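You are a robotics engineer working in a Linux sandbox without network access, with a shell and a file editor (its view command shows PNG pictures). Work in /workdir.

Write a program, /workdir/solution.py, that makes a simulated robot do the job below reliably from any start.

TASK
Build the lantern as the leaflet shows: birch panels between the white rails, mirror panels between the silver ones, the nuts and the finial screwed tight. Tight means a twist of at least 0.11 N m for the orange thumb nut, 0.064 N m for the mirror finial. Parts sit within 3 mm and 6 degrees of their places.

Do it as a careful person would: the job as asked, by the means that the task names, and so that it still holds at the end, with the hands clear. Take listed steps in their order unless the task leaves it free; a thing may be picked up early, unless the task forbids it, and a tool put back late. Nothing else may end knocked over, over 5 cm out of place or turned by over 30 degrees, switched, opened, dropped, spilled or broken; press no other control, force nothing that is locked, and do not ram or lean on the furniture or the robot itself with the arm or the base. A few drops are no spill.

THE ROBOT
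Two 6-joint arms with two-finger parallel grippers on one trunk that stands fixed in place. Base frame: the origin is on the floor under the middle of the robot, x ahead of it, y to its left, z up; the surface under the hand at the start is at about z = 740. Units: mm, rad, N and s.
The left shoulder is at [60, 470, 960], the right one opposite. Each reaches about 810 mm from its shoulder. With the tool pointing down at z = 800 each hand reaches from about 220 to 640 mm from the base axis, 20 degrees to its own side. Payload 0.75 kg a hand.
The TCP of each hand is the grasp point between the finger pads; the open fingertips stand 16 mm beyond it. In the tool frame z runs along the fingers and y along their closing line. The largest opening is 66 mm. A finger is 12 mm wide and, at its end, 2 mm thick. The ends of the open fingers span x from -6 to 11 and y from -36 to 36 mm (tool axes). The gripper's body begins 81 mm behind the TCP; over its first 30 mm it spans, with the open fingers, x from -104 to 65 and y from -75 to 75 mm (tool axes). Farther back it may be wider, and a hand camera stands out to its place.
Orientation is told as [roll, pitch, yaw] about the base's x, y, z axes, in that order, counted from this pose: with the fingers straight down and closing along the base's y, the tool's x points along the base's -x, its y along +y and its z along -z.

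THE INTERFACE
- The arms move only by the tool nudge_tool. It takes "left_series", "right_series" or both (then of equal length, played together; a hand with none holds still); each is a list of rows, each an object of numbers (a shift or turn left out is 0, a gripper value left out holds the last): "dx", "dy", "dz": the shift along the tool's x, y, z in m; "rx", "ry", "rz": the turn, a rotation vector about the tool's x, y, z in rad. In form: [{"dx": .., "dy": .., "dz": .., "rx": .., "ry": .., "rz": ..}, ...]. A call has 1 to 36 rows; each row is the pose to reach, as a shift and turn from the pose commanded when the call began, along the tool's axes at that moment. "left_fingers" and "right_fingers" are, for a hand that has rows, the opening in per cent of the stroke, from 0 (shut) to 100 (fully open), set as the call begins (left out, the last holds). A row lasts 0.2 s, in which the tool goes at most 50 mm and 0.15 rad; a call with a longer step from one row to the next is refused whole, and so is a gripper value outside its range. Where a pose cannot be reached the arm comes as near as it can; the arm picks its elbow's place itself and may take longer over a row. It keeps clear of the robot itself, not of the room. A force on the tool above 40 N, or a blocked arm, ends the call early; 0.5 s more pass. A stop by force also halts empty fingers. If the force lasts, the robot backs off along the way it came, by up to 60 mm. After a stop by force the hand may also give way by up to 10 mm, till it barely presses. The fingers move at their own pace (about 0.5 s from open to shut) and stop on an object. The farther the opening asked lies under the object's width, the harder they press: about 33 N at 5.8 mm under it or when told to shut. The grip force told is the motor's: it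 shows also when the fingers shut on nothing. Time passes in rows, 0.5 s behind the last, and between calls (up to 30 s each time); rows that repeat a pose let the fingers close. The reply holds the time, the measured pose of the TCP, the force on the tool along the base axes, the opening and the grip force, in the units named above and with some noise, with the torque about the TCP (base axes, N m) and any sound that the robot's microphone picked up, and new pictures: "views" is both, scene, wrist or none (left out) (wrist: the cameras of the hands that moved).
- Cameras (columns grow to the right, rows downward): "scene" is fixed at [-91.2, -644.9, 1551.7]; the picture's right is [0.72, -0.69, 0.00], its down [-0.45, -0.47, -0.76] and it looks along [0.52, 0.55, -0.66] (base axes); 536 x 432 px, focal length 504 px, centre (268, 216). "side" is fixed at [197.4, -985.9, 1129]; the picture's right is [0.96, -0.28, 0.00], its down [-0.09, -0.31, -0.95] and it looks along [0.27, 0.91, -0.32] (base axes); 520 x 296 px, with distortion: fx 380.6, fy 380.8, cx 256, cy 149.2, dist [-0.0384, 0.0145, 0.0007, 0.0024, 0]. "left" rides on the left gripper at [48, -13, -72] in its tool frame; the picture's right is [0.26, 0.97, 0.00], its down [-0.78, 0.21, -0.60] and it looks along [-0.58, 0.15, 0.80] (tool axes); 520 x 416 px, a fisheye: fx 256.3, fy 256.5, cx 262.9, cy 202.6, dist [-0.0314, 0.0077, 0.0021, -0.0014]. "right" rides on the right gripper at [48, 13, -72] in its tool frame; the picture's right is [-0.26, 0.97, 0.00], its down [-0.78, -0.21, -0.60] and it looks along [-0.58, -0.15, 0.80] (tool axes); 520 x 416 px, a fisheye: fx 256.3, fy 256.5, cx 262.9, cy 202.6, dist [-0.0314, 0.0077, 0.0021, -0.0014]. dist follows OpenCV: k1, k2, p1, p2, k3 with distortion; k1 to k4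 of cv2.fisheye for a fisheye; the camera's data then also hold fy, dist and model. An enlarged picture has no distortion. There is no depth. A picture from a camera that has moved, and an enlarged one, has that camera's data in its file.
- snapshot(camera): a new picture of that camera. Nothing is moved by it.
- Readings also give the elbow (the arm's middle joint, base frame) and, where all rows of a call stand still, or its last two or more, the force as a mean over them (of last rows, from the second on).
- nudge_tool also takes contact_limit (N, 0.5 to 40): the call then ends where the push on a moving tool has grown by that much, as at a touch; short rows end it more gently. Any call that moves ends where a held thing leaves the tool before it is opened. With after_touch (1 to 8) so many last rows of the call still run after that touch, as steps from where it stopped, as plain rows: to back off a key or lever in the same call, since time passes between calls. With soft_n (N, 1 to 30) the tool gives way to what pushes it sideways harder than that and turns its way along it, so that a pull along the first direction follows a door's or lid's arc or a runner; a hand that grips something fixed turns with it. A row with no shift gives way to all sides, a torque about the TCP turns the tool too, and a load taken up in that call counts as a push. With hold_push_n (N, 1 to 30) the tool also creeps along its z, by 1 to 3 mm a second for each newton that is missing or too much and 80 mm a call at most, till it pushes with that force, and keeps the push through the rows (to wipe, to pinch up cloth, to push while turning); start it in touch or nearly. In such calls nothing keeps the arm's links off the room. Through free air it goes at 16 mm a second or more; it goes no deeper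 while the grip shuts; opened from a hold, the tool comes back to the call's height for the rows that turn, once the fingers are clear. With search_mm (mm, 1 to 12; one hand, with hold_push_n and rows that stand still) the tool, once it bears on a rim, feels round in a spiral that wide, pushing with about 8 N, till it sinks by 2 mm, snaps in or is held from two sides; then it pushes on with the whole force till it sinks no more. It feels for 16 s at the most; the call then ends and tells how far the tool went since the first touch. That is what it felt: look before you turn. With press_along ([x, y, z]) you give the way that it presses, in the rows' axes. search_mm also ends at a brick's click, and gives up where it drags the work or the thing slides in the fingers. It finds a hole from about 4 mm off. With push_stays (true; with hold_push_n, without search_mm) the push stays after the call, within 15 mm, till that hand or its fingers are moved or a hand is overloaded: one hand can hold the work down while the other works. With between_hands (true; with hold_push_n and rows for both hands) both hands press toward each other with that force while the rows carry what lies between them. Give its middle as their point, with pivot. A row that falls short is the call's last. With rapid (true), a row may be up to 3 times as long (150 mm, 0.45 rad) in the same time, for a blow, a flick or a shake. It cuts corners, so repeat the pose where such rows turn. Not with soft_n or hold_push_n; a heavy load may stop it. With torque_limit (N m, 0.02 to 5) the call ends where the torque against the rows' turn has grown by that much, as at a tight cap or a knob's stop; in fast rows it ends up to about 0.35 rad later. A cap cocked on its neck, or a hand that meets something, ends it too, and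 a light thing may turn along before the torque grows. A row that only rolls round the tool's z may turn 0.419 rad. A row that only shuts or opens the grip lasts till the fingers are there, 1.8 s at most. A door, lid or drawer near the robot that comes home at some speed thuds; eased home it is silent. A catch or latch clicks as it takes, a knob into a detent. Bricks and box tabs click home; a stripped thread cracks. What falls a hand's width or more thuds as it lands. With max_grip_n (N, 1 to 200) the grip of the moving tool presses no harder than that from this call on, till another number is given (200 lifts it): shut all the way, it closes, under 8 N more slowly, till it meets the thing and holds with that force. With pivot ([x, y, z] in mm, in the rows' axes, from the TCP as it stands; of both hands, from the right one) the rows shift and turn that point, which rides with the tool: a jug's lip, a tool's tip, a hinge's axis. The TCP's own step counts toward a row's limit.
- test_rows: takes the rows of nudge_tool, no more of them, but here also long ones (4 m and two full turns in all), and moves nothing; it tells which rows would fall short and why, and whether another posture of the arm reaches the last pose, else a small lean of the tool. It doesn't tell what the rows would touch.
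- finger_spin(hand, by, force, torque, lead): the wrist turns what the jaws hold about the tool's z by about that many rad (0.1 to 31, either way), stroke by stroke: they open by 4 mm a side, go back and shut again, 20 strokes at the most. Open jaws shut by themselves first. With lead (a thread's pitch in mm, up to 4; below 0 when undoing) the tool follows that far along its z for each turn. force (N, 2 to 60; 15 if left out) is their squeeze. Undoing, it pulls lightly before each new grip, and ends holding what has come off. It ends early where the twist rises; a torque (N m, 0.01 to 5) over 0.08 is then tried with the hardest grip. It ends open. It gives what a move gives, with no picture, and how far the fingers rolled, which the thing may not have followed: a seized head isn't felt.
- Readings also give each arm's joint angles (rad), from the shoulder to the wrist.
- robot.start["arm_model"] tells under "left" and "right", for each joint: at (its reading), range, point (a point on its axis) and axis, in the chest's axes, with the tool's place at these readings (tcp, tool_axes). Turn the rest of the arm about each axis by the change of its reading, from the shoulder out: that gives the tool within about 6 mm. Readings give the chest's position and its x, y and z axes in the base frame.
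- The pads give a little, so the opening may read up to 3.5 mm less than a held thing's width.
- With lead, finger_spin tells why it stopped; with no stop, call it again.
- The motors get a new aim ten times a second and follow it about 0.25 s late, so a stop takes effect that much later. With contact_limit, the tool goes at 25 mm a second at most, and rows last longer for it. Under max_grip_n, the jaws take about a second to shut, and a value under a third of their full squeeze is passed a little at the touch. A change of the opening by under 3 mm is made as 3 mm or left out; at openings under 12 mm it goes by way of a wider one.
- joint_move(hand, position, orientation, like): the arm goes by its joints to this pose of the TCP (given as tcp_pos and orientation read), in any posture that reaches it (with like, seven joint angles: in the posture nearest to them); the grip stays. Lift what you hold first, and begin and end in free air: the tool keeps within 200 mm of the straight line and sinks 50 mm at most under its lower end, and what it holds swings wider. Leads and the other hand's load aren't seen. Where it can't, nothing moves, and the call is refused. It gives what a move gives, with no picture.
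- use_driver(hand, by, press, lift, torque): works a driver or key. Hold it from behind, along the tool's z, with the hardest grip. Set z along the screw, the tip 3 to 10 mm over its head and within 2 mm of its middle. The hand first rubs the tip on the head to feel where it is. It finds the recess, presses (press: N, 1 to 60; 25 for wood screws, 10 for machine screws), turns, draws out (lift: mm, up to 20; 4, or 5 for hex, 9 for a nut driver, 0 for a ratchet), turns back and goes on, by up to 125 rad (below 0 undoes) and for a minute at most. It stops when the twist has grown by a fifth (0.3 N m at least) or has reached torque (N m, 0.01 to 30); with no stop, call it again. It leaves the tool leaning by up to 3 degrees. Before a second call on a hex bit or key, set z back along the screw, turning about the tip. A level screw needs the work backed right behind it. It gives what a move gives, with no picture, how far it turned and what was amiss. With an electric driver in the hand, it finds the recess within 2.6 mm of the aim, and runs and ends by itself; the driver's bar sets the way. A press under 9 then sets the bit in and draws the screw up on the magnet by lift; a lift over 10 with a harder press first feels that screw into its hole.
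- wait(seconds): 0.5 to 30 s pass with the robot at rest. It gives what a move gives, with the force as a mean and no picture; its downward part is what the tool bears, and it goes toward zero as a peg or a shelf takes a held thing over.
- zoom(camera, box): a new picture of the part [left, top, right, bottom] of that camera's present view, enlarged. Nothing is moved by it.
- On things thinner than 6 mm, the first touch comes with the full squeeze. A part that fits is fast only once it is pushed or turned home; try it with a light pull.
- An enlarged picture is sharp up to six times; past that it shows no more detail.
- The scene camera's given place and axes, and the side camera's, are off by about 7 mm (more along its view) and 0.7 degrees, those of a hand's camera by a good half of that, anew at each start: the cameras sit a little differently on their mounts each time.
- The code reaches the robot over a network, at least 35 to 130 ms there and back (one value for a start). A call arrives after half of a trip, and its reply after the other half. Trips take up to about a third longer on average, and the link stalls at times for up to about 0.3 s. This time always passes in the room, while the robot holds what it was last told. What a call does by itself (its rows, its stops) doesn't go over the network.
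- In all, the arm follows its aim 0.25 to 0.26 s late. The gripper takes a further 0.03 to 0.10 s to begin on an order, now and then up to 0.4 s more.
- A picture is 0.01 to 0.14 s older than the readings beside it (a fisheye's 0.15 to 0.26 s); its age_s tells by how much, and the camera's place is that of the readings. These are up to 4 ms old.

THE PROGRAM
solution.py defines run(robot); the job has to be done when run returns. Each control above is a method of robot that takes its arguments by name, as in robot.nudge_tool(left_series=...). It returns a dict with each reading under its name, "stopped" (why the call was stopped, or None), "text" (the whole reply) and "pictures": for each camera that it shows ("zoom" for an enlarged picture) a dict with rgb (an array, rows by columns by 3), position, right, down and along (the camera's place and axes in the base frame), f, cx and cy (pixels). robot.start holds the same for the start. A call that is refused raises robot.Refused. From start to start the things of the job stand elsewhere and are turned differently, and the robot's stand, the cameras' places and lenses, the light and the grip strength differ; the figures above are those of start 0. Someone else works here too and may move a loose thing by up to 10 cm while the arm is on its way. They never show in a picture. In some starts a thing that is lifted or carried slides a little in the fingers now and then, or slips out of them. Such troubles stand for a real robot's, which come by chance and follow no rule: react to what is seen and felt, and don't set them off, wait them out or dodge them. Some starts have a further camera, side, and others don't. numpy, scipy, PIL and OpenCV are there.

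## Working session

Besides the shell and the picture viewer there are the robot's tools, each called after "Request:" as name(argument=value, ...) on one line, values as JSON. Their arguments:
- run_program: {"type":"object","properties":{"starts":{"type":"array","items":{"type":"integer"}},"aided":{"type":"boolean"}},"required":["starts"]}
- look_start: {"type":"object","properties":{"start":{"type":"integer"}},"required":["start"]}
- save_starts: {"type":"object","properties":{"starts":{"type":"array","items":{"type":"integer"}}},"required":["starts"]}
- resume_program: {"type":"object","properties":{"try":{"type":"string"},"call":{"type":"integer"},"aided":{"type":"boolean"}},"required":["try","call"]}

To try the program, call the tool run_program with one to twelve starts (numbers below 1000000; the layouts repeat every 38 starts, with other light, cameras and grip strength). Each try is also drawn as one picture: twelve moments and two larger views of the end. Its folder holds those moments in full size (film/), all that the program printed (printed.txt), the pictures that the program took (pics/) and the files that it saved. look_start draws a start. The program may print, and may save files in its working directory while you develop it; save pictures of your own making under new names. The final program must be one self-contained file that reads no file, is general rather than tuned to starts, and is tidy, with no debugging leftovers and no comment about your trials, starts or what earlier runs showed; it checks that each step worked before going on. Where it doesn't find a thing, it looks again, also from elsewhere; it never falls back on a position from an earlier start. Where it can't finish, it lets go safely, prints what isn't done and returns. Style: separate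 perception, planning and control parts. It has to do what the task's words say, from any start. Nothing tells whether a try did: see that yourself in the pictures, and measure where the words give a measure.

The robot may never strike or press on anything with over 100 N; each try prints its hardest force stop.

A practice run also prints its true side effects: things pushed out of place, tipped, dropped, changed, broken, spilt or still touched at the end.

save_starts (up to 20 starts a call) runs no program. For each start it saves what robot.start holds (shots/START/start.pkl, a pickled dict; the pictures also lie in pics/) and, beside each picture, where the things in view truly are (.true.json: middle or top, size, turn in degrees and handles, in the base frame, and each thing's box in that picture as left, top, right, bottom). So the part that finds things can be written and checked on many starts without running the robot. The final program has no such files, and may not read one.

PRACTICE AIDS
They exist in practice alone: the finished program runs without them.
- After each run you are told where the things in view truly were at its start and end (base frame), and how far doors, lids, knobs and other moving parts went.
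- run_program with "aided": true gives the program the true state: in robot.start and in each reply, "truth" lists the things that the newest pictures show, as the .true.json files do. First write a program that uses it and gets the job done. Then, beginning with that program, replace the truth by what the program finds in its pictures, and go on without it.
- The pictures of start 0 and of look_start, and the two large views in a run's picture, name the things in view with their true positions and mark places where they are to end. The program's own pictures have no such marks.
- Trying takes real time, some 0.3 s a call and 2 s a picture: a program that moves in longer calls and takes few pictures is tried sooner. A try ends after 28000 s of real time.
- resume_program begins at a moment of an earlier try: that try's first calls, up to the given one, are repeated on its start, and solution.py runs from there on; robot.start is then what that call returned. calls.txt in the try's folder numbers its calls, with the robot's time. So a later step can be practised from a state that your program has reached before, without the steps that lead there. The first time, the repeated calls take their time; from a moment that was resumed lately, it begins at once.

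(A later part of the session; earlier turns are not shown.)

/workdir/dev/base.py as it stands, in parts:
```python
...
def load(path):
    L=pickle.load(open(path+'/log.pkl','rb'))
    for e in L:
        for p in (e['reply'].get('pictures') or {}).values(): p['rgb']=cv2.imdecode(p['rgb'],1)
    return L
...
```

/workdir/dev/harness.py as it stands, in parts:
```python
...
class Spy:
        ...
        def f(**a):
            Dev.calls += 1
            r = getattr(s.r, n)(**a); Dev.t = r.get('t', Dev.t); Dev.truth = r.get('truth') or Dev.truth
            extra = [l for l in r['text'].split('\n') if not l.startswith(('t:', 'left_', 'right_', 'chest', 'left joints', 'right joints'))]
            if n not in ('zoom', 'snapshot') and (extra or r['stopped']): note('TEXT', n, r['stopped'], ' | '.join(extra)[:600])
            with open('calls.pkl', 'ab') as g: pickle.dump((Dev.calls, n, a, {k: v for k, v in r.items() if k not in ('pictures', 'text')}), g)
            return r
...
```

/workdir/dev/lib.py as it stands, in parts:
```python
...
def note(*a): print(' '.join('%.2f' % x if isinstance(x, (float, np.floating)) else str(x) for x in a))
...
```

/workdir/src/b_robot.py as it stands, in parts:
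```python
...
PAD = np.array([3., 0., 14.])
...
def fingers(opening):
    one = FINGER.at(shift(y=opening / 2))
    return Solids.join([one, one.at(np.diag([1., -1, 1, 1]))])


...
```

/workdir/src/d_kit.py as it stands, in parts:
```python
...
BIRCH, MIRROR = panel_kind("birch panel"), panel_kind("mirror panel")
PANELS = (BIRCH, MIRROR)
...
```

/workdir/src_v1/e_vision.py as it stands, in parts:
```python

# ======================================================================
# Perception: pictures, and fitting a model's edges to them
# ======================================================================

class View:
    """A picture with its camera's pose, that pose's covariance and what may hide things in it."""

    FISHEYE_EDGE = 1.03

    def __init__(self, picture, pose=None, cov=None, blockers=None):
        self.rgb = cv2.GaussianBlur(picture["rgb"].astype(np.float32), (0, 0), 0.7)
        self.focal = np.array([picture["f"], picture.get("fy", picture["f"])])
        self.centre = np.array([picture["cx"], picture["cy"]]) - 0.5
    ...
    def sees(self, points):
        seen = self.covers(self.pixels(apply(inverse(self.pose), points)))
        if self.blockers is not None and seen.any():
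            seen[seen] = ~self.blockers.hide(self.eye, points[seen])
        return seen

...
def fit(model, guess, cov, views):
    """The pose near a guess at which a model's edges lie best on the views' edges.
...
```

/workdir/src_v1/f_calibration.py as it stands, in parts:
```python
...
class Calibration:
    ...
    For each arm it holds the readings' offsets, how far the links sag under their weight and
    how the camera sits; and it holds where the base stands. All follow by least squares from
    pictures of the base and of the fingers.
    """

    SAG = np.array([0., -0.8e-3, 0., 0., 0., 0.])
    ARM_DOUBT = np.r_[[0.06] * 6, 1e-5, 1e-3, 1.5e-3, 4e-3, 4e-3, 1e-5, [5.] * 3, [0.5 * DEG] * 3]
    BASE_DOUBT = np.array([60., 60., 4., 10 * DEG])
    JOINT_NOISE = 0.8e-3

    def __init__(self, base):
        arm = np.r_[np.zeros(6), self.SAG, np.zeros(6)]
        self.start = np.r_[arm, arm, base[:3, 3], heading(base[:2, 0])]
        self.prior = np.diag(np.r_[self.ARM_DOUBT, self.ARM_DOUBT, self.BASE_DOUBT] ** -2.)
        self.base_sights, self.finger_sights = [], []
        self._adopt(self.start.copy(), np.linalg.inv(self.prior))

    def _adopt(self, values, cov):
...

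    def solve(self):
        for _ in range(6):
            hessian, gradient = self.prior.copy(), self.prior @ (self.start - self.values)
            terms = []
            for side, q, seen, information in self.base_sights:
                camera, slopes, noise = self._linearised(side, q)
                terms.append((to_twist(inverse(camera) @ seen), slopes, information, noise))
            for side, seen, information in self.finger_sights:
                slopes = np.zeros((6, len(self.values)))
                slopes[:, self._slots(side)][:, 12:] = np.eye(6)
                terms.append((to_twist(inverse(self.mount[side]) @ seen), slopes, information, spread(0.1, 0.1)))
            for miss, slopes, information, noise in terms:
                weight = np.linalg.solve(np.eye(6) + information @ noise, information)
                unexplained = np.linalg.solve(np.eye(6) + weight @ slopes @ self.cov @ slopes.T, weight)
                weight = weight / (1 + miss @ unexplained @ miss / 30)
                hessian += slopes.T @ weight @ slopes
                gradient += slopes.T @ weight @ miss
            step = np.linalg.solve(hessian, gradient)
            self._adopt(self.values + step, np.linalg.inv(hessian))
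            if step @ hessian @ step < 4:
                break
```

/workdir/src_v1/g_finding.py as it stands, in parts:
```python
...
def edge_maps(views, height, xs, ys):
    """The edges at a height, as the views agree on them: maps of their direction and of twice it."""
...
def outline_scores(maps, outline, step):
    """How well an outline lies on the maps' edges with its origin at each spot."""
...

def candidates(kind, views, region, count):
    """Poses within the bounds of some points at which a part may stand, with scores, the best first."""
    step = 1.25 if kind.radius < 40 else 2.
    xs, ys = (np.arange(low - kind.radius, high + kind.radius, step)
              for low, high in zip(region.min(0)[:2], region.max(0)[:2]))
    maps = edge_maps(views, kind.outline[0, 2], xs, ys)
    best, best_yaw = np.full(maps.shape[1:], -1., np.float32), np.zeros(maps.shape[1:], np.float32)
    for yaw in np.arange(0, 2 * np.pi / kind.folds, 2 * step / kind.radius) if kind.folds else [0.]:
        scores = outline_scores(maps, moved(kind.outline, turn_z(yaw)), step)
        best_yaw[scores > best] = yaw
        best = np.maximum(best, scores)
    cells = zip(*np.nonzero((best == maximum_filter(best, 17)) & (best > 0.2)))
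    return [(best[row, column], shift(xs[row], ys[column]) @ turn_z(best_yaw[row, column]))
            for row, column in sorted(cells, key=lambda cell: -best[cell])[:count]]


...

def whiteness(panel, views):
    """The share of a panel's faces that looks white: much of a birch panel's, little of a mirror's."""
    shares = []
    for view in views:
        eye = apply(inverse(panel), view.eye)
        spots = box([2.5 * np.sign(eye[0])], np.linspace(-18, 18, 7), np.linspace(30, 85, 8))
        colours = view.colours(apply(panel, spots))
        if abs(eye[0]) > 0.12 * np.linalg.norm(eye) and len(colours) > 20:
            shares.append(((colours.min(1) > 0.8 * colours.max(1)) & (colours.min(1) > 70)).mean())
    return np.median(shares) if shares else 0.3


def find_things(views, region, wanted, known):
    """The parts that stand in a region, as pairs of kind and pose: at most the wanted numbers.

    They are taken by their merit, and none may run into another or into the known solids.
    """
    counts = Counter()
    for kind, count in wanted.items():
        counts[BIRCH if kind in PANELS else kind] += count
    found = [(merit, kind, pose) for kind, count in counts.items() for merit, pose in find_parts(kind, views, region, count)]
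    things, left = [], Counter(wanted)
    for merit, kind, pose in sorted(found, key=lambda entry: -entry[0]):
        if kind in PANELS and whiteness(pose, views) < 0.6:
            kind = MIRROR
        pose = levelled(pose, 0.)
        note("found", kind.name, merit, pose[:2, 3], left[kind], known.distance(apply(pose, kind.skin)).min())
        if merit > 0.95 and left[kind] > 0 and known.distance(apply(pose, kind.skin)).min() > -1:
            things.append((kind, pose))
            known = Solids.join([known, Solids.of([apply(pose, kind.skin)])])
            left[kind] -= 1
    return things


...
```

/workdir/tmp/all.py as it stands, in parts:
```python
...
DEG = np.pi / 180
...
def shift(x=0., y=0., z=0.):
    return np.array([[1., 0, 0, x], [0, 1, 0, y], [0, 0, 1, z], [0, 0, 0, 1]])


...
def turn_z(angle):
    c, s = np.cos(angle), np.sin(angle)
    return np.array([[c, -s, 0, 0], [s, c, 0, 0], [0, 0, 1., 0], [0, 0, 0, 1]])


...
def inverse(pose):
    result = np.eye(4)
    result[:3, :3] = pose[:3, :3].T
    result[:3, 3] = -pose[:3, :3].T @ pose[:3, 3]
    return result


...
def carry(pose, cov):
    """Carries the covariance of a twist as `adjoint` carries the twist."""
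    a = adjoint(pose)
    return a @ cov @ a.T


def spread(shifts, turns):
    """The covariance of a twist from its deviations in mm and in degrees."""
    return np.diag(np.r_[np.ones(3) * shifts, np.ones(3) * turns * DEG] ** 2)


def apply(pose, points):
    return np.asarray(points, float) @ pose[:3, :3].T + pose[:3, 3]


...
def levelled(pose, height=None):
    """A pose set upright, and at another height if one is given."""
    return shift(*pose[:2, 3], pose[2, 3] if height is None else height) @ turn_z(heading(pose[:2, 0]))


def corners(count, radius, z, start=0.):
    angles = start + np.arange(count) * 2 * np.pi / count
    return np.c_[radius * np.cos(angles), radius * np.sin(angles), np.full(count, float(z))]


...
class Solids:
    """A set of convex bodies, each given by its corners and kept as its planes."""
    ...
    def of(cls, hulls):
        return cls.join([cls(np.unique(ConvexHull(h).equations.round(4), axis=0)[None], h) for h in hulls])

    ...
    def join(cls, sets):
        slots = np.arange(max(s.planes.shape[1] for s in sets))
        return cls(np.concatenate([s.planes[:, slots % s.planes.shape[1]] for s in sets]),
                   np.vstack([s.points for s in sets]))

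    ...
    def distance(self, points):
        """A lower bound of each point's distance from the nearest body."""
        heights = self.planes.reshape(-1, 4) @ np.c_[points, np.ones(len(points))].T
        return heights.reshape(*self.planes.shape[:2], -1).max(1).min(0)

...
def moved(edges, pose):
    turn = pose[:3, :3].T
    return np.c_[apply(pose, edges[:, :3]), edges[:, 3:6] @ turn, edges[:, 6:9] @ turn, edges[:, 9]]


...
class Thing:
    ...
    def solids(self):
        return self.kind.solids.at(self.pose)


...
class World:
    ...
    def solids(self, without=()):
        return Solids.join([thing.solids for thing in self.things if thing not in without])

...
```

```bash
cd /workdir && ls runs | tail -20; for r in runs/015*; do echo $r; grep -E "range|PECK|TURN|PULL|REST|STROKE|regrip" $r/log.txt | cut -c1-210 | sed -e 's/array//g' | awk 'NR<=6 || /STROKE/' | tail -22; done | cut -c1-200 | tail -62
```

```text
010_start76
011_start0
011_start1
011_start3
011_start9
012_start0
012_start1
012_start2
012_start3
013_start38
013_start40
013_start41
013_start45
013_start47
013_start52
014_start45
015_start0
015_start114
015_start38
015_start76
 109  191.6 STROKE g 10 turned 50 z -0.27 m 0.76 [(([  0.2, -65.4, 136.7]), 167.0, 0)] tool [-0.18 -0.66 -0.39] Fz 1.3 Tz 0.13 T6 0.017 w 19.9 grip 8.4
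 113  202.2 STROKE g 10 turned 50 z -0.39 m 0.87 [(([ -1.1, -65. , 136.7]), 124.0, 0)] tool [-0.61  0.95 -1.7 ] Fz -0.1 Tz 0.17 T6 -0.043 w 19.5 grip 9.4
 117  211.3 STROKE g 10 turned 50 z -0.63 m 0.96 [(([ -1.1, -65. , 135.7]), 77.0, 0)] tool [-0.99  1.11 -2.1 ] Fz 0.3 Tz 0.17 T6 0.065 w 19.9 grip 8.3
 121  220.0 STROKE g 10 turned 50 z -0.83 m 0.90 [(([  0.2, -65.4, 136.7]), 29.0, 0)] tool [-0.5   1.21 -0.49] Fz 1.2 Tz 0.13 T6 0.055 w 20.3 grip 8.6
 125  229.7 STROKE g 10 turned 50 z -1.03 m 0.87 [(([  0.2, -65.4, 136.7]), -20.0, 0)] tool [ 0.    0.73 -1.38] Fz 0.4 Tz 0.17 T6 -0.042 w 20.3 grip 8.6
 129  238.9 STROKE g 10 turned 50 z -1.28 m 0.67 [(([  0.2, -65.4, 135.7]), -70.0, 0)] tool [-0.61 -0.18 -1.68] Fz -0.1 Tz 0.16 T6 0.066 w 20.7 grip 9.0
 133  247.6 STROKE g 10 turned 50 z -1.43 m 0.93 [(([  0.2, -65.4, 135.7]), -120.0, 0)] tool [-0.23  0.43 -1.2 ] Fz 0.2 Tz 0.15 T6 0.025 w 20.7 grip 9.3
 137  255.9 STROKE g 10 turned 50 z -1.41 m 0.88 [(([  0.2, -65.4, 135.7]), -170.0, 1)] tool [-0.1   0.78 -3.23] Fz 0.3 Tz 0.18 T6 0.040 w 20.7 grip 9.6
 141  264.4 STROKE g 10 turned 50 z -1.68 m 0.73 [(([ -1.1, -65. , 135.7]), 139.0, 0)] tool [-1.13 -0.5  -1.29] Fz -0.9 Tz 0.19 T6 0.017 w 20.3 grip 9.6
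 145  272.4 STROKE g 10 turned 50 z -1.84 m 0.91 [(([ -1.1, -65. , 134.7]), 87.0, 0)] tool [-1.05 -0.19 -3.41] Fz -0.3 Tz 0.14 T6 0.047 w 19.9 grip 8.5
 149  280.3 STROKE g 10 turned 50 z -1.83 m 0.83 [(([ -1.1, -65. , 134.7]), 37.0, 0)] tool [-1.06  0.11 -4.  ] Fz 1.0 Tz 0.13 T6 0.015 w 19.5 grip 8.5
 153  289.6 STROKE g 10 turned 50 z -2.09 m 0.96 [(([ -1.1, -65. , 134.7]), -11.0, 0)] tool [-1.14 -0.12 -2.61] Fz 1.0 Tz 0.16 T6 0.054 w 19.9 grip 8.9
 157  298.3 STROKE g 10 turned 50 z -2.23 m 0.88 [(([  0.2, -65.4, 134.7]), -59.0, 0)] tool [-0.33 -0.3  -2.58] Fz 0.5 Tz 0.11 T6 0.044 w 20.3 grip 8.7
 161  307.2 STROKE g 10 turned 50 z -2.31 m 0.79 [(([ -1.1, -65. , 134.7]), -101.0, 0)] tool [-0.91  1.11 -3.37] Fz 0.3 Tz 0.15 T6 0.031 w 19.9 grip 9.2
 165  316.2 STROKE g 10 turned 50 z -2.45 m 0.77 [(([ -1.1, -65. , 134.7]), -149.0, 0)] tool [-0.9   0.23 -3.18] Fz 0.6 Tz 0.15 T6 0.005 w 20.3 grip 9.0
 169  325.0 STROKE g 10 turned 50 z -2.46 m 0.83 [(([ -1.1, -65. , 134.7]), 167.0, 0)] tool [-0.82  0.82 -4.11] Fz -0.1 Tz 0.17 T6 0.088 w 19.9 grip 8.2
 173  334.1 STROKE g 10 turned 50 z -2.66 m 0.88 [(([  0.2, -65.4, 134.7]), 126.0, 0)] tool [-0.1   2.01 -3.38] Fz 0.4 Tz 0.16 T6 0.010 w 19.5 grip 9.1
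 177  343.0 STROKE g 10 turned 50 z -2.79 m 0.78 [(([  0.2, -65.4, 134.7]), 78.0, 0)] tool [-0.54 -0.03 -2.18] Fz 0.5 Tz 0.17 T6 0.016 w 19.9 grip 8.6
 181  352.3 STROKE g 10 turned 50 z -2.77 m 0.76 [(([ -1.1, -65. , 133.7]), 36.0, 0)] tool [-0.95  1.53 -4.69] Fz -0.5 Tz 0.22 T6 -0.024 w 19.5 grip 8.7
runs/015_start38
  63   95.5 range -165.00 145.00
  86  145.6 PECK [ 0.38  0.86 -0.63] [(([-54.8,  35.6, 138.2]), 87.0, 0)] Fz 5.8 Tz -0.02 T6 0.021 w 19.7 grip 32.9
  88  147.7 TURN 40 z -0.88 m 0.66 [(([-55.7,  35.1, 138.2]), 48.0, 0)] tool [0.64 0.5  0.06] Fz 2.5 Tz 0.08 T6 -0.081 w 19.7 grip 32.7
  89  148.8 PULL 0.51 Fz -5.4 Tz 0.00 T6 -0.004 w 19.7 grip 33.5
  92  157.6 REST z -1.66 m 0.84 [(([-55.7,  35.1, 137.2]), 140.0, 0)] tool [-0.38  0.8  -0.85] Fz -2.3 Tz 0.05 T6 -0.054 w 19.4 grip 33.0
  97  180.0 regrip [ 0.44 -0.8  -0.16  0.22 -0.08 -0.26]
  98  180.0 STROKE g 10 turned 310 z -2.37 m 0.64 [(([-55.7,  35.1, 137.2]), -171.0, 0)] tool [ 1.02  1.02 -1.59] Fz -1.8 Tz 0.03 T6 -0.029 w 20.0 grip 8.4
 104  202.4 STROKE g 10 turned 310 z -3.25 m 0.91 [(([-55.7,  35.1, 136.2]), -123.0, 0)] tool [ 1.02  1.39 -2.3 ] Fz -0.3 Tz 0.06 T6 -0.050 w 20.1 grip 9.2
 110  224.7 STROKE g 10 turned 310 z -4.00 m 0.57 [(([-54.8,  35.6, 135.2]), -74.0, 0)] tool [ 0.37  1.52 -3.61] Fz -2.5 Tz 0.07 T6 -0.066 w 20.4 grip 8.7
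 116  246.9 STROKE g 10 turned 310 z -4.50 m 0.52 [(([-54.8,  35.6, 134.2]), -26.0, 0)] tool [ 0.2   1.2  -4.41] Fz -2.4 Tz 0.05 T6 -0.052 w 20.6 grip 8.8
 122  269.2 STROKE g 10 turned 310 z -5.75 m 0.94 [(([-55.7,  35.1, 133.2]), 25.0, 0)] tool [ 0.45  1.26 -4.51] Fz 0.4 Tz 0.07 T6 -0.060 w 20.7 grip 9.5
 128  291.7 STROKE g 10 turned 309 z -6.81 m 0.59 [(([-54.8,  35.6, 132.2]), 98.0, 0)] tool [-1.71  0.79 -5.76] Fz -2.0 Tz 0.13 T6 -0.122 w 20.0 grip 8.5
 134  317.9 STROKE g 10 turned 310 z -7.07 m 0.44 [(([-53.9,  36.1, 132.2]), 90.0, 0)] tool [ 0.11  1.83 -5.96] Fz -1.4 Tz 0.02 T6 -0.019 w 20.4 grip 8.8
 139  336.7 STROKE g 10 turned 134 z -6.57 m 0.12 [(([-68.7,  35.7, 133.2]), 91.0, 6)] tool [ 3.21  4.78 -3.12] Fz 0.0 Tz 0.02 T6 -0.026 w 0.0 grip 17.2
 143  348.7 STROKE g 6 turned 34 z -6.99 m 0.64 [(([-55.7,  35.1, 132.2]), 92.0, 0)] tool [-0.84  2.54 -7.88] Fz -0.9 Tz 0.05 T6 -0.045 w 20.6 grip 6.1
 147  357.3 STROKE g 15 turned 34 z -6.85 m 0.64 [(([-55.7,  35.1, 132.2]), 85.0, 0)] tool [-0.35  2.63 -8.47] Fz -1.3 Tz 0.10 T6 -0.102 w 20.6 grip 16.7
 151  365.6 STROKE g 22 turned 34 z -6.76 m 0.71 [(([-54.8,  35.6, 132.2]), 85.0, 0)] tool [-0.53  4.2  -9.11] Fz -2.4 Tz 0.13 T6 -0.129 w 20.5 grip 21.7
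 155  373.2 STROKE g 200 turned 33 z -6.52 m 0.76 [(([-54.8,  35.6, 133.2]), 84.0, 0)] tool [-0.09  3.84 -8.77] Fz -3.1 Tz 0.24 T6 -0.239 w 20.4 grip 33.4
 159  380.9 STROKE g 200 turned 33 z -6.46 m 0.38 [(([-53.9,  36.1, 132.2]), 84.0, 0)] tool [-0.07  4.39 -8.69] Fz -2.6 Tz 0.25 T6 -0.250 w 20.4 grip 32.5
runs/015_start76
  94  159.9 REST z -0.28 m 0.93 [(([  1.5, -64.1, 135.9]), -5.0, 0)] tool [0.48 0.14 0.53] Fz -2.0 Tz 0.12 T6 0.011 w 19.4 grip 29.1
  97  173.2 regrip [-0.41 -0.83 -0.75  0.06 -0.15 -0.28]
  98  173.2 STROKE g 10 turned 140 z -0.55 m 0.96 [(([  0.6, -64.6, 135.9]), -145.0, 0)] tool [ 0.21 -0.29  0.49] Fz 0.0 Tz 0.08 T6 0.064 w 20.2 grip 7.9
 102  187.5 STROKE g 10 turned 141 z -0.68 m 0.86 [(([  0.6, -64.6, 134.9]), 81.0, 0)] tool [ 0.1  -0.73  2.08] Fz 0.8 Tz 0.07 T6 0.058 w 20.0 grip 8.6
 106  201.4 STROKE g 10 turned 141 z -1.28 m 0.68 [(([  0.6, -64.6, 134.9]), -59.0, 0)] tool [0.11 0.03 1.64] Fz -0.7 Tz 0.11 T6 0.013 w 20.4 grip 8.6
 110  214.5 STROKE g 10 turned 140 z -1.63 m 1.00 [(([  0.6, -64.6, 133.9]), 162.0, 0)] tool [-0.35 -0.49 -1.11] Fz 0.0 Tz 0.08 T6 0.053 w 20.6 grip 8.2
 114  228.7 STROKE g 10 turned 140 z -1.92 m 0.91 [(([  0.6, -64.6, 133.9]), 19.0, 0)] tool [ 0.01 -1.6   0.47] Fz 0.3 Tz 0.09 T6 0.016 w 20.8 grip 8.4
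 118  241.8 STROKE g 10 turned 140 z -2.10 m 0.92 [(([  1.5, -64.1, 133.9]), -125.0, 0)] tool [ 0.05 -0.05 -1.74] Fz 0.2 Tz 0.08 T6 0.059 w 20.6 grip 8.3
 122  256.1 STROKE g 10 turned 140 z -2.85 m 0.76 [(([  0.6, -64.6, 132.9]), 94.0, 0)] tool [ 0.11 -1.35  0.99] Fz 0.2 Tz 0.10 T6 -0.011 w 20.2 grip 8.4
 126  270.7 STROKE g 10 turned 140 z -3.18 m 1.00 [(([  0.6, -64.6, 132.9]), -47.0, 0)] tool [-0.11 -0.63 -2.98] Fz 0.5 Tz 0.10 T6 0.034 w 19.8 grip 8.7
 130  284.2 STROKE g 10 turned 140 z -3.28 m 0.89 [(([  1. , -63.3, 133.9]), 173.0, 1)] tool [ 0.36  0.56 -3.32] Fz 1.0 Tz 0.10 T6 0.040 w 20.0 grip 7.9
 134  298.5 STROKE g 10 turned 140 z -3.92 m 0.89 [(([  0.6, -64.6, 131.9]), 33.0, 0)] tool [-0.24 -0.7  -3.27] Fz -0.7 Tz 0.09 T6 0.027 w 20.4 grip 7.8
 138  310.7 STROKE g 10 turned 140 z -4.28 m 0.94 [(([  0.6, -64.6, 131.9]), -106.0, 0)] tool [ 0.13 -0.5  -2.06] Fz -1.0 Tz 0.08 T6 0.026 w 20.4 grip 7.8
 142  323.4 STROKE g 10 turned 140 z -4.50 m 0.91 [(([  0.6, -64.6, 130.9]), 114.0, 0)] tool [ 0.15 -0.74 -2.65] Fz -1.1 Tz 0.09 T6 0.063 w 20.6 grip 7.7
 146  337.4 STROKE g 10 turned 140 z -5.00 m 0.90 [(([  1. , -63.3, 131.9]), -29.0, 0)] tool [ 0.13  0.33 -4.74] Fz -0.3 Tz 0.11 T6 0.025 w 20.8 grip 8.0
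 150  349.7 STROKE g 10 turned 140 z -5.48 m 1.00 [(([  0.6, -64.6, 129.9]), -173.0, 0)] tool [-0.02 -1.25 -3.66] Fz 0.4 Tz 0.09 T6 0.024 w 20.4 grip 8.7
 154  362.2 STROKE g 10 turned 57 z -5.63 m 0.94 [(([ -2.1, -63.9, 129.9]), 131.0, 0)] tool [-2.4   0.9  -5.92] Fz -0.6 Tz -0.15 T6 0.033 w 20.0 grip 8.3
 158  371.6 STROKE g 6 turned 34 z -5.73 m 0.97 [(([ -0.7, -64.2, 129.9]), 131.0, 0)] tool [-2.07  0.62 -9.86] Fz -3.9 Tz 0.13 T6 -0.049 w 20.8 grip 6.5
 162  379.9 STROKE g 15 turned 34 z -5.57 m 0.96 [(([ -2.1, -63.9, 129.9]), 130.0, 0)] tool [-1.71  1.65 -8.56] Fz -0.4 Tz 0.26 T6 -0.130 w 20.6 grip 14.5
 166  387.9 STROKE g 22 turned 34 z -5.49 m 0.96 [(([ -2.1, -63.9, 129.9]), 130.0, 0)] tool [-2.06  1.38 -8.58] Fz -3.0 Tz 0.28 T6 -0.162 w 20.4 grip 21.6
 170  395.6 STROKE g 200 turned 34 z -5.49 m 0.93 [(([ -2.1, -63.9, 129.9]), 130.0, 0)] tool [-1.75  1.55 -7.47] Fz -0.7 Tz 0.32 T6 -0.179 w 20.2 grip 29.6
 174  403.3 STROKE g 200 turned 34 z -5.44 m 0.93 [(([ -2.1, -63.9, 129.9]), 130.0, 0)] tool [-2.05  1.38 -8.1 ] Fz -1.8 Tz 0.29 T6 -0.173 w 20.2 grip 29.0
```

```bash
cd /workdir && cat tmp/v2.py; grep -h " placed " runs/013*/log.txt | awk '{print $4,$5,$6,$7}' | sed 's/panel//' | awk '{k=$1; n[k]++; s[k]=s[k]" "$2} END{for(k in n) print k, s[k]}'; grep -n -B14 -A3 "slipped" runs/013_start47/log.txt | cut -c1-220 | head -40
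```

```text
exec(open('/workdir/dev/lib.py').read())
for run in sys.argv[1:]:
  print(run)
  for e in kept('/workdir/runs/'+run):
    if e['tag']=='held' and len(e['views'])==2:
        kind,G,V=e['kind'],e['guess'],e['views']
        tool=V[0].pose@inverse(camera_mount(V[0].side)); pad=inverse(G)@tool@shift(*PAD)
        n=fit(kind,G,e['cov'],V); cov=carry(pad,spread((3,1.,3),(1.5,5,1.5)))
        W=[fit(kind,shift(z=-d)@G,cov,V) for d in (-5,0,6,12,18)]; w=max(W,key=lambda r:r.match)
        if w.match>n.match+.04 and gap(w.pose,n.pose)[0]>1.5:
            print(e['call'],kind.name,'%.2f %d -> %.2f %d'%(n.match,n.count,w.match,w.count),tw(inverse(G@pad)@w.pose@pad),'world',(w.pose@pad-G@pad)[:3,3])
mirror  0.84 0.77 0.76 0.71 0.76 0.68 0.75 0.78 0.72 0.28 0.32
frame  0.82
candle  0.75 0.83 0.82 0.79 0.79 0.80
birch  0.80 0.79 0.87 0.69 0.84 0.84 0.93 0.91 0.91 0.67 0.71 0.91 0.76 0.82 0.78 0.74 0.76 0.39 0.73 0.67
post  0.74 0.83 0.70 0.81 0.73 0.81 0.73 0.69 0.83 0.81 0.82 0.77 0.86 0.75 0.70 0.84 0.83 0.84 0.77 0.77 0.82 0.82 0.80 0.84 0.82 0.77 0.82 0.70 0.83 0.85 0.76 0.65 0.76 0.78 0.71 0.78
610- 730  865.2 anchor left 0.60 143 [-0.31 -0.09  0.13 -0.02  0.04  0.02]
611- 732  865.2 anchor right 0.76 75 [-0.03  0.06 -0.16 -0.    0.02  0.02]
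612- 733  865.2 placed mirror panel 0.32 130 [-0.14  1.34  3.8  -0.47 -1.05 -0.69] [0.21 0.27 0.18]
613- 733  865.2 CHECKPOINT frame cpu 69.64 wall 3186.00
614- 733  865.2 PLAN frame right 0.55 10.00 True [  0.    0.  110.1]
615- 734  872.1 travel right 9 5.17 True
616- 735  872.1 seen frame 0.88 242 [ 0.12 -0.52 -0.59  0.29 -0.08  0.22]
617- 737  875.5 aim right [ 1.56  0.   -3.25] 8.74
618- 738  876.4 aim right [ 1.13  0.   -0.31] 8.55
619- 739  877.2 aim right [-1.4   0.    0.36] 8.64
620- 742  880.9 gripped 33.80 [ 0.67  1.31 -0.52  0.24  0.09 -0.51] 24.40
621- 743  883.1 watch 2.49 False
622- 744  890.8 travel left 4 18.21 True
623- 745  894.9 TEXT nudge_tool stopped in row 15 (right hand): the held thing left the tool; the commanded pose is now the measured one heard: thud | stopped in row 15 (right hand): the held thing left the tool; the com
624: 745  894.9 TROUBLE the frame slipped out of the fingers
625- 750  899.9 travel right 1 7.63 False
626- 752  900.8 anchor right 0.54 166 [-0.48 -0.04 -0.4  -0.01  0.07  0.01]
627- 753  902.8 travel right 3 6.45 True
```

```bash
cd /workdir && cat > tmp/q1.py <<'E'
import pickle
def calls(run):
    out=[]
    with open(run+'/calls.pkl','rb') as f:
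        while f.peek(1): out.append(pickle.load(f))
    return out
C=calls('runs/013_start47')
for n,name,a,r in C:
    if 741<=n<=746: print(n,name,r['t'],r['right_tcp_pos'],r['right_gripper_width'],len(a.get('right_series',[])))
E
python3 tmp/q1.py; grep -c . runs/013_start45/log.txt; grep CHECKPOINT runs/013_start45/log.txt; sed -n '/CHECKPOINT post/,$p' runs/013_start45/log.txt | head -42 | cut -c1-170
```

```text
741 nudge_tool 879.3 [483.5, -232.6, 772.3] 51.8 3
742 nudge_tool 880.9 [483.4, -232.6, 772.1] 33.8 1
743 nudge_tool 883.1 [481.8, -233.5, 820.7] 33.8 8
744 nudge_tool 890.8 [483.3, -232.7, 823.5] 33.8 0
745 nudge_tool 894.9 [397.7, -34.1, 922.6] 0.0 21
746 nudge_tool 895.8 [398.3, -32.8, 922.2] 0.0 0
631
  88  155.5 CHECKPOINT candle cpu 54.55 wall 463.78
 119  213.4 CHECKPOINT post cpu 59.06 wall 647.93
 152  245.5 CHECKPOINT post cpu 60.72 wall 752.52
 231  309.0 CHECKPOINT post cpu 64.16 wall 998.79
 270  339.9 CHECKPOINT post cpu 66.08 wall 1113.12
 301  372.6 CHECKPOINT post cpu 67.77 wall 1196.15
 334  406.8 CHECKPOINT post cpu 69.72 wall 1273.31
 366  439.4 CHECKPOINT post cpu 71.70 wall 1361.06
 399  475.2 CHECKPOINT birch panel cpu 73.66 wall 1504.19
 454  523.5 CHECKPOINT birch panel cpu 76.39 wall 1672.63
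 514  575.0 CHECKPOINT birch panel cpu 79.47 wall 1868.16
 544  609.0 CHECKPOINT mirror panel cpu 81.36 wall 1983.83
 579  644.9 CHECKPOINT mirror panel cpu 83.19 wall 2110.27
 593  664.0 CHECKPOINT mirror panel cpu 83.72 wall 2154.30
 615  687.0 CHECKPOINT mirror panel cpu 85.40 wall 2252.22
 654  738.5 CHECKPOINT mirror panel cpu 88.07 wall 2418.40
 687  777.0 CHECKPOINT frame cpu 90.11 wall 2578.24
 733  837.6 CHECKPOINT end cpu 102.38 wall 2789.66
 119  213.4 CHECKPOINT post cpu 59.06 wall 647.93
 119  213.4 PLAN post left 0.20 10.00 True [ 56.4  -32.56  15.8 ]
 120  216.7 travel left 9 8.06 True
 121  216.7 seen post 0.90 114 [ 0.23  0.5   0.04 -0.11 -0.03 -0.  ]
 123  219.8 aim left [ 1.03  0.   -1.79] 8.32
 124  220.8 aim left [ 0.29  0.   -0.97] 8.35
 125  221.6 aim left [ 0.01  0.   -0.42] 8.62
 127  223.9 gripped 14.20 [ 0.18  0.06  0.14 -0.4   1.09 -0.11] 32.60
 128  226.1 watch 2.65 True
 129  229.0 travel left 13 4.55 True
 130  229.0 held post 1 0.76 90 [-1.21 -2.75  0.73] [-2.25  0.49 -0.04] [0.18 0.23 0.39]
 130  229.0 watch 2.65 True
 132  230.8 anchor left 0.87 414 [-0.46  0.22 -0.03  0.06  0.04 -0.01]
 134  230.8 anchor right 0.62 355 [-0.02 -0.35 -0.13  0.    0.02 -0.04]
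 135  230.8 held post 2 0.74 152 [ 0.39 -0.31 -0.49] [-0.1  -0.05 -0.  ] [0.08 0.09 0.19]
 136  232.2 aim left [ 0.54  0.   -3.42] 9.97
 137  233.0 aim left [0.43 0.   0.19] 11.31
 138  233.8 aim left [0.45 0.   0.68] 10.28
 139  234.5 aim left [ 0.3   0.   -0.82] 9.29
 140  235.3 aim left [0.22 0.   1.07] 9.47
 141  236.1 aim left [0.26 0.   0.13] 9.10
 142  237.4 PECK post (0, 0) [ 0.37  0.28 -3.61] [0.85 0.07 0.22]
 143  239.2 lower 33.25 [-0.19 -0.45 19.47] [-0.06  0.22  0.05] [1.5, -0.6, 2.8]
 144  240.8 lower 12.80 [-0.13 -1.17 -0.01] [-0.47  0.13 -0.04] [1.1, -0.1, 5.9]
 149  245.5 anchor left 0.76 393 [ 0.06 -0.33  0.02 -0.04  0.01  0.01]
 151  245.5 anchor right 0.61 343 [-0.02 -0.51 -0.1   0.    0.02 -0.07]
 152  245.5 placed post 0.77 220 [ 0.06 -0.26  0.06 -0.1  -0.02  0.  ] [0.08 0.09 0.1 ]
 152  245.5 CHECKPOINT post cpu 60.72 wall 752.52
 152  245.5 PLAN post left 0.67 20.00 True [ -0.   -65.13  15.8 ]
 153  249.1 travel left 6 3.16 True
 154  249.1 seen post 0.79 114 [ 0.62  0.28 -0.05  0.02 -0.16 -0.  ]
 156  252.1 aim left [ 0.93  0.   -2.55] 9.31
 157  252.9 aim left [ 0.87  0.   -0.35] 9.21
 158  253.7 aim left [-0.5  0.   1.4] 8.87
 161  256.5 gripped 14.20 [ 0.25 -1.52  0.84  0.87  0.95 -0.34] 33.30
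 162  258.7 watch 2.66 True
 163  262.2 travel left 10 7.25 True
 164  262.2 held post 1 0.80 90 [ 1.58 -1.96  0.93] [-1.21 -0.71  0.2 ] [0.19 0.21 0.31]
 164  262.2 watch 2.66 True
 166  264.0 anchor left 0.90 168 [ 0.33 -0.36 -0.21 -0.02 -0.02  0.02]
 168  264.0 anchor right 0.62 343 [-0.12 -0.53 -0.13  0.04  0.   -0.07]
 169  264.0 held post 2 0.76 171 [-0.25  0.51  0.88] [-0.58  0.49  0.02] [0.11 0.11 0.15]
```

```bash
cd /workdir && grep -h " seen " runs/01[35]*/log.txt | sed 's/ panel//' | awk '{k=$4; s[k]=s[k]" "$5"/"$6} END{for(k in s) print k, s[k]}'; grep -h " held " runs/01[35]*/log.txt | sed 's/ panel//' | awk '$5==2{k=$4; s[k]=s[k]" "$6} END{for(k in s) print k, s[k]}'; grep -h " found " runs/013*/log.txt | sed 's/ panel//' | awk '{k=$4; s[k]=s[k]" "$5} END{for(k in s) print k, s[k]}' | cut -c1-420; python3 -c "
from PIL import Image; import glob
print({Image.open(f).size for f in glob.glob('/workdir/runs/015_start38/pics/*zoom*.png')})"
```

```text
nut  0.99/67 0.85/60 0.96/67 0.82/68
mirror  0.85/95 0.74/95 0.83/95 0.89/95 0.89/94 0.91/55 0.83/95 0.82/103 0.85/95 0.57/88 0.75/102
frame  0.36/196 0.38/197 0.37/199 0.31/206 0.28/198 0.34/198 0.29/196 0.34/198 0.89/199 0.88/242
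candle  0.95/82 0.98/82 0.98/84 0.98/85 0.86/83 0.98/85
birch  0.86/94 0.72/54 0.67/54 0.89/56 0.96/70 0.85/95 0.98/58 0.94/35 0.97/58 0.78/95 0.77/95 0.82/95 0.82/95 0.85/95 0.87/94 0.69/95 0.76/95 0.77/95 0.84/94 0.90/52 0.63/79 0.68/77
post  0.76/114 0.80/114 0.75/114 0.87/114 0.72/113 0.93/114 0.80/113 0.82/78 0.89/114 0.63/105 0.85/114 0.81/113 0.74/113 0.96/113 0.93/114 0.93/113 0.94/113 0.83/113 0.90/114 0.79/114 0.93/114 0.77/114 0.82/114 0.82/114 0.98/114 0.74/114 0.83/114 0.82/114 0.86/114 0.89/114 0.81/114 0.71/114 0.83/105 0.68/114 0.79/114 0.82/114
nut  0.28 0.85 0.69 0.69
mirror  0.87 0.81 0.72 0.78 0.74 0.83 0.85 0.79 0.78 0.83 0.50 0.64 0.56 0.61 0.48 0.47 0.56 0.64 0.64 0.66 0.66 0.66 0.57
frame  0.81 0.73
candle  0.74 0.73 0.79 0.74 0.77 0.74 0.81
birch  0.77 0.78 0.78 0.76 0.79 0.73 0.87 0.71 0.63 0.59 0.78 0.85 0.76 0.87 0.81 0.72 0.87 0.91 0.90 0.90 0.83 0.80 0.83 0.86 0.85 0.84 0.78 0.60 0.43 0.71 0.86 0.82 0.90 0.61 0.36 0.24 0.41 0.44 0.22 0.33 0.75 0.82 0.75 0.72 0.68 0.68 0.72 0.77 0.78 0.68 0.81 0.77 0.80 0.75 0.77 0.76 0.77 0.76
post  0.89 0.72 0.70 0.65 0.76 0.78 0.73 0.80 0.76 0.81 0.88 0.84 0.78 0.78 0.89 0.78 0.78 0.82 0.86 0.89 0.74 0.76 0.63 0.78 0.65 0.64 0.63 0.71 0.78 0.74 0.70 0.78 0.76 0.86 0.82 0.84 0.86 0.84 0.85 0.85 0.85 0.82 0.78 0.81 0.74 0.81 0.84 0.83 0.71 0.73 0.76 0.81
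finial  1.13 0.86 1.17 1.03 0.80 0.96 0.76 1.05 1.04
mirror  1.40 1.36 1.26 0.95 1.55 1.45 1.43 0.87 1.45 1.43 1.38 1.50 1.48 1.34 1.15 1.44 1.34 1.24 1.20 1.40 1.34 1.34 0.96 1.07 0.99 0.84 1.56 1.47 1.42 1.42 1.56 1.37 1.34 1.50 1.49 1.49
nut  1.58 1.54 1.54 0.97 0.87 0.76 0.76 0.75 0.75 0.72 0.70 1.69 1.61 1.57 0.99 0.92 0.85 0.81 0.79 0.76 0.73 0.69 1.60 1.58 1.55 0.91 0.84 0.72 1.55 1.54 1.54 0.95 0.81 0.77 0.75 0.74 0.71 0.70 0.70 1.57 1.52 1.51 0.90 0.88 0.87 0.81 0.77 0.75 0.75 0.72 1.57 1.54 1.53 0.91 0.90 0.75 0.72 0.71
frame  1.47 1.50 1.17 1.23 1.27 1.21 1.24 1.23 1.26 1.23 1.22 1.46 1.45 0.66 0.66 0.67 0.69 0.67 0.66 0.66 1.49
candle  1.64 0.73 0.69 1.78 0.98 0.76 1.71 1.65 0.74 1.58 0.87 0.73 1.57
birch  1.49 1.34 1.21 1.47 1.37 1.34 1.53 1.52 1.52 1.46 1.44 1.42 1.45 1.43 1.33 1.35 1.33 1.29 1.44 1.43
roof  1.62 1.71 1.60 1.55 1.62 1.64
post  1.65 1.55 1.54 1.52 1.48 1.44 1.66 1.64 1.62 1.60 1.60 1.54 0.71 0.71 1.63 1.59 1.53 1.48 1.40 1.36 0.73 0.71 1.60 1.59 1.57 1.54 1.47 1.46 0.89 0.79 1.60 1.58 1.55 1.53 1.50 1.41 0.81 1.56 1.52 1.51 1.50 1.48 1.47 0.77
{(520, 520)}
```

```bash
cd /workdir && python3 - <<'E'
import re
def sub(path, old, new):
    s=open(path).read(); assert s.count(old)==1,(path,old[:50],s.count(old)); open(path,'w').write(s.replace(old,new))
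# ---- vision
s=open('src/e_vision.py').read()
s+='''

def fit_again(first, model, guesses, cov, views):
    """The best of the fits from other guesses if it is clearly better than a first one, else that."""
    best = max((fit(model, guess, cov, views) for guess in guesses), key=lambda result: result.match)
    return best if best.match > first.match + 0.04 and best.count > 0.6 * first.count else first
'''
open('src/e_vision.py','w').write(s)
# ---- calibration
sub('src/f_calibration.py','''    JOINT_NOISE = 0.8e-3
''','''    BASE_SLIP = np.array([0.7, 0.7, 0., 0.3 * DEG])
    JOINT_NOISE = 0.8e-3
''')
sub('src/f_calibration.py','''    def solve(self):
''','''    def allow_slip(self):
        """Sums up what was seen so far, and allows that the base has since slipped in its nest."""
        self.cov[36:, 36:] += np.diag(self.BASE_SLIP ** 2)
        self.start, self.prior = self.values.copy(), np.linalg.inv(self.cov)
        self.base_sights, self.finger_sights = [], []

    def solve(self):
''')
# ---- finding
s=open('src/g_finding.py').read()
a=s.index('def candidates(kind')
b=s.index('def whiteness(')
s=s[:a]+'''def candidates(rest, level, views, region, count):
    """Spots within the bounds of some points at which a part may rest, with scores, the best first."""
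    radius = np.hypot(*rest.outline[:, :2].T).max()
    step = 1.25 if radius < 40 else 2.
    xs, ys = (np.arange(low - radius, high + radius, step) for low, high in zip(region.min(0)[:2], region.max(0)[:2]))
    maps = edge_maps(views, level + rest.outline[0, 2], xs, ys)
    best, best_yaw = np.full(maps.shape[1:], -1., np.float32), np.zeros(maps.shape[1:], np.float32)
    for yaw in np.arange(0, 2 * np.pi / rest.folds, 2 * step / radius) if rest.folds else [0.]:
        scores = outline_scores(maps, moved(rest.outline, turn_z(yaw)), step)
        best_yaw[scores > best] = yaw
        best = np.maximum(best, scores)
    cells = zip(*np.nonzero((best == maximum_filter(best, 17)) & (best > 0.2)))
    return [(best[row, column], shift(xs[row], ys[column], level) @ turn_z(best_yaw[row, column]))
            for row, column in sorted(cells, key=lambda cell: -best[cell])[:count]]


def resting_cov(kind, pose, doubt, flat):
    """How far a resting part may be off a pose: by `doubt` mm aside and, unless it rests `flat`, up and aslant."""
    middle = apply(pose, (0, 0, kind.height / 2 * (pose[2, 2] < 0.7)))
    turn = 0.01 if pose[2, 2] > 0.7 and not kind.folds else doubt / max(kind.radius, np.ptp(apply(pose, kind.skin)[:, :2], axis=0).max() / 3) / DEG
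    rise, tilt = (0.6, 0.3) if flat else (3., 3.)
    return carry(inverse(pose) @ shift(*middle), spread((doubt, doubt, rise), (tilt, tilt, turn)))


def fit_resting(kind, guess, views, doubt, flat):
    """Fits a resting part to the three nearest of the views that have it in sight."""
    points = apply(guess, kind.skin)
    top = points[points[:, 2] > points[:, 2].max() - 4]
    near = sorted(views, key=lambda view: np.linalg.norm(view.eye - top.mean(0)))
    near = list(itertools.islice((view for view in near if view.sees(top).mean() > 0.7), 3))
    return fit(kind, guess, resting_cov(kind, guess, doubt, flat), near)


def find_parts(kind, views, region, count, fallen):
    """Likely poses of parts of a kind, each with a merit between 0 and 2.

    A part stands on the mat; if it may have `fallen`, it may also lie, and on other levels.
    """
    found = []
    for rest, level in itertools.product(kind.rests, FALL_LEVELS) if fallen else [(kind.rests[0], 0.)]:
        for score, spot in candidates(rest, level, views, region, count + 1 if fallen else 3 * count + 3):
            result = fit_resting(kind, spot @ rest.pose, views, 1.5, flat=level <= 0)
            if result.match > 0.42:
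                pose = levelled(result.pose @ inverse(rest.pose), level) @ rest.pose if level <= 0 else result.pose
                found.append((score + result.match - 0.1 * (level != 0), pose))
    return found


'''+s[b:]
a=s.index('def find_things(')
s=s[:a]+'''def find_things(views, region, wanted, known, fallen):
    """The parts in a region, as pairs of kind and pose: at most the wanted numbers.

    They are taken by their merit, and none may run into another or into the known solids.
    """
    counts = Counter()
    for kind, count in wanted.items():
        counts[BIRCH if kind in PANELS else kind] += count
    found = [(merit, kind, pose) for kind, count in counts.items()
             for merit, pose in find_parts(kind, views, region, count, fallen)]
    things, left = [], Counter(wanted)
    for merit, kind, pose in sorted(found, key=lambda entry: -entry[0]):
        if kind in PANELS and whiteness(pose, views) < 0.6:
            kind = MIRROR
        note("found", kind.name, merit, pose[:3, 3], pose[2, 2], left[kind], known.distance(apply(pose, kind.skin)).min())
        if merit > 0.95 and left[kind] > 0 and known.distance(apply(pose, kind.skin)).min() > (-3.5 if fallen else -1):
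            things.append((kind, pose))
            known = Solids.join([known, Solids.of([apply(pose, kind.skin)])])
            left[kind] -= 1
    return things


def fit_seen(kind, guess, view):
    """Fits a resting part as one camera sees it: the camera's own error goes into the part's pose."""
    exact = copy.copy(view)
    exact.cov = spread(0.05, 0.02)
    cov = resting_cov(kind, guess, 3., on_mat(guess)) + carry(inverse(guess) @ view.pose, view.cov)
    result = fit(kind, guess, cov, [exact])
    if result.match < 0.7:
        result = fit_again(result, kind, [shift(*aside) @ guess for aside in corners(6, 6., 0.)], cov, [exact])
    return result


def fit_held(kind, tool, in_hand, views):
    """Fits a part that a hand holds; it may have slid down in the fingers."""
    guess, pads = tool @ in_hand, inverse(in_hand) @ shift(*PAD)
    result = fit(kind, guess, carry(pads, spread((1.8, 0.8, 1.8), (1.5, 2.5, 1.5))), views)
    slid = [shift(z=-drop) @ guess for drop in (-5, 0, 6, 12, 18)]
    return fit_again(result, kind, slid, carry(pads, spread((3, 1, 3), (1.5, 5, 1.5))), views)


def fit_placed(kind, guess, views):
    """Fits a part that was put in a place; it may have stuck higher up."""
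    cov = spread((1, 1, 2), (1.5, 1.5, 1.5 if kind.folds else 0.01))
    result = fit(kind, guess, cov, views)
    if result.match < 0.7:
        result = fit_again(result, kind, [shift(z=rise) @ guess for rise in (0, 5, 10)], 3 * cov, views)
    return result
'''
s=s.replace('''# ======================================================================

def overhead''','''# ======================================================================

# The mat, the table beside it, and two heights for what has fallen on something.
FALL_LEVELS = (0., -10., 7., 15.)


def on_mat(pose):
    """Whether a part stands upright on the mat."""
    return pose[2, 2] > 0.999 and abs(pose[2, 3]) < 2.5


def overhead''')
open('src/g_finding.py','w').write(s)
E
```

```text
(no output)
```

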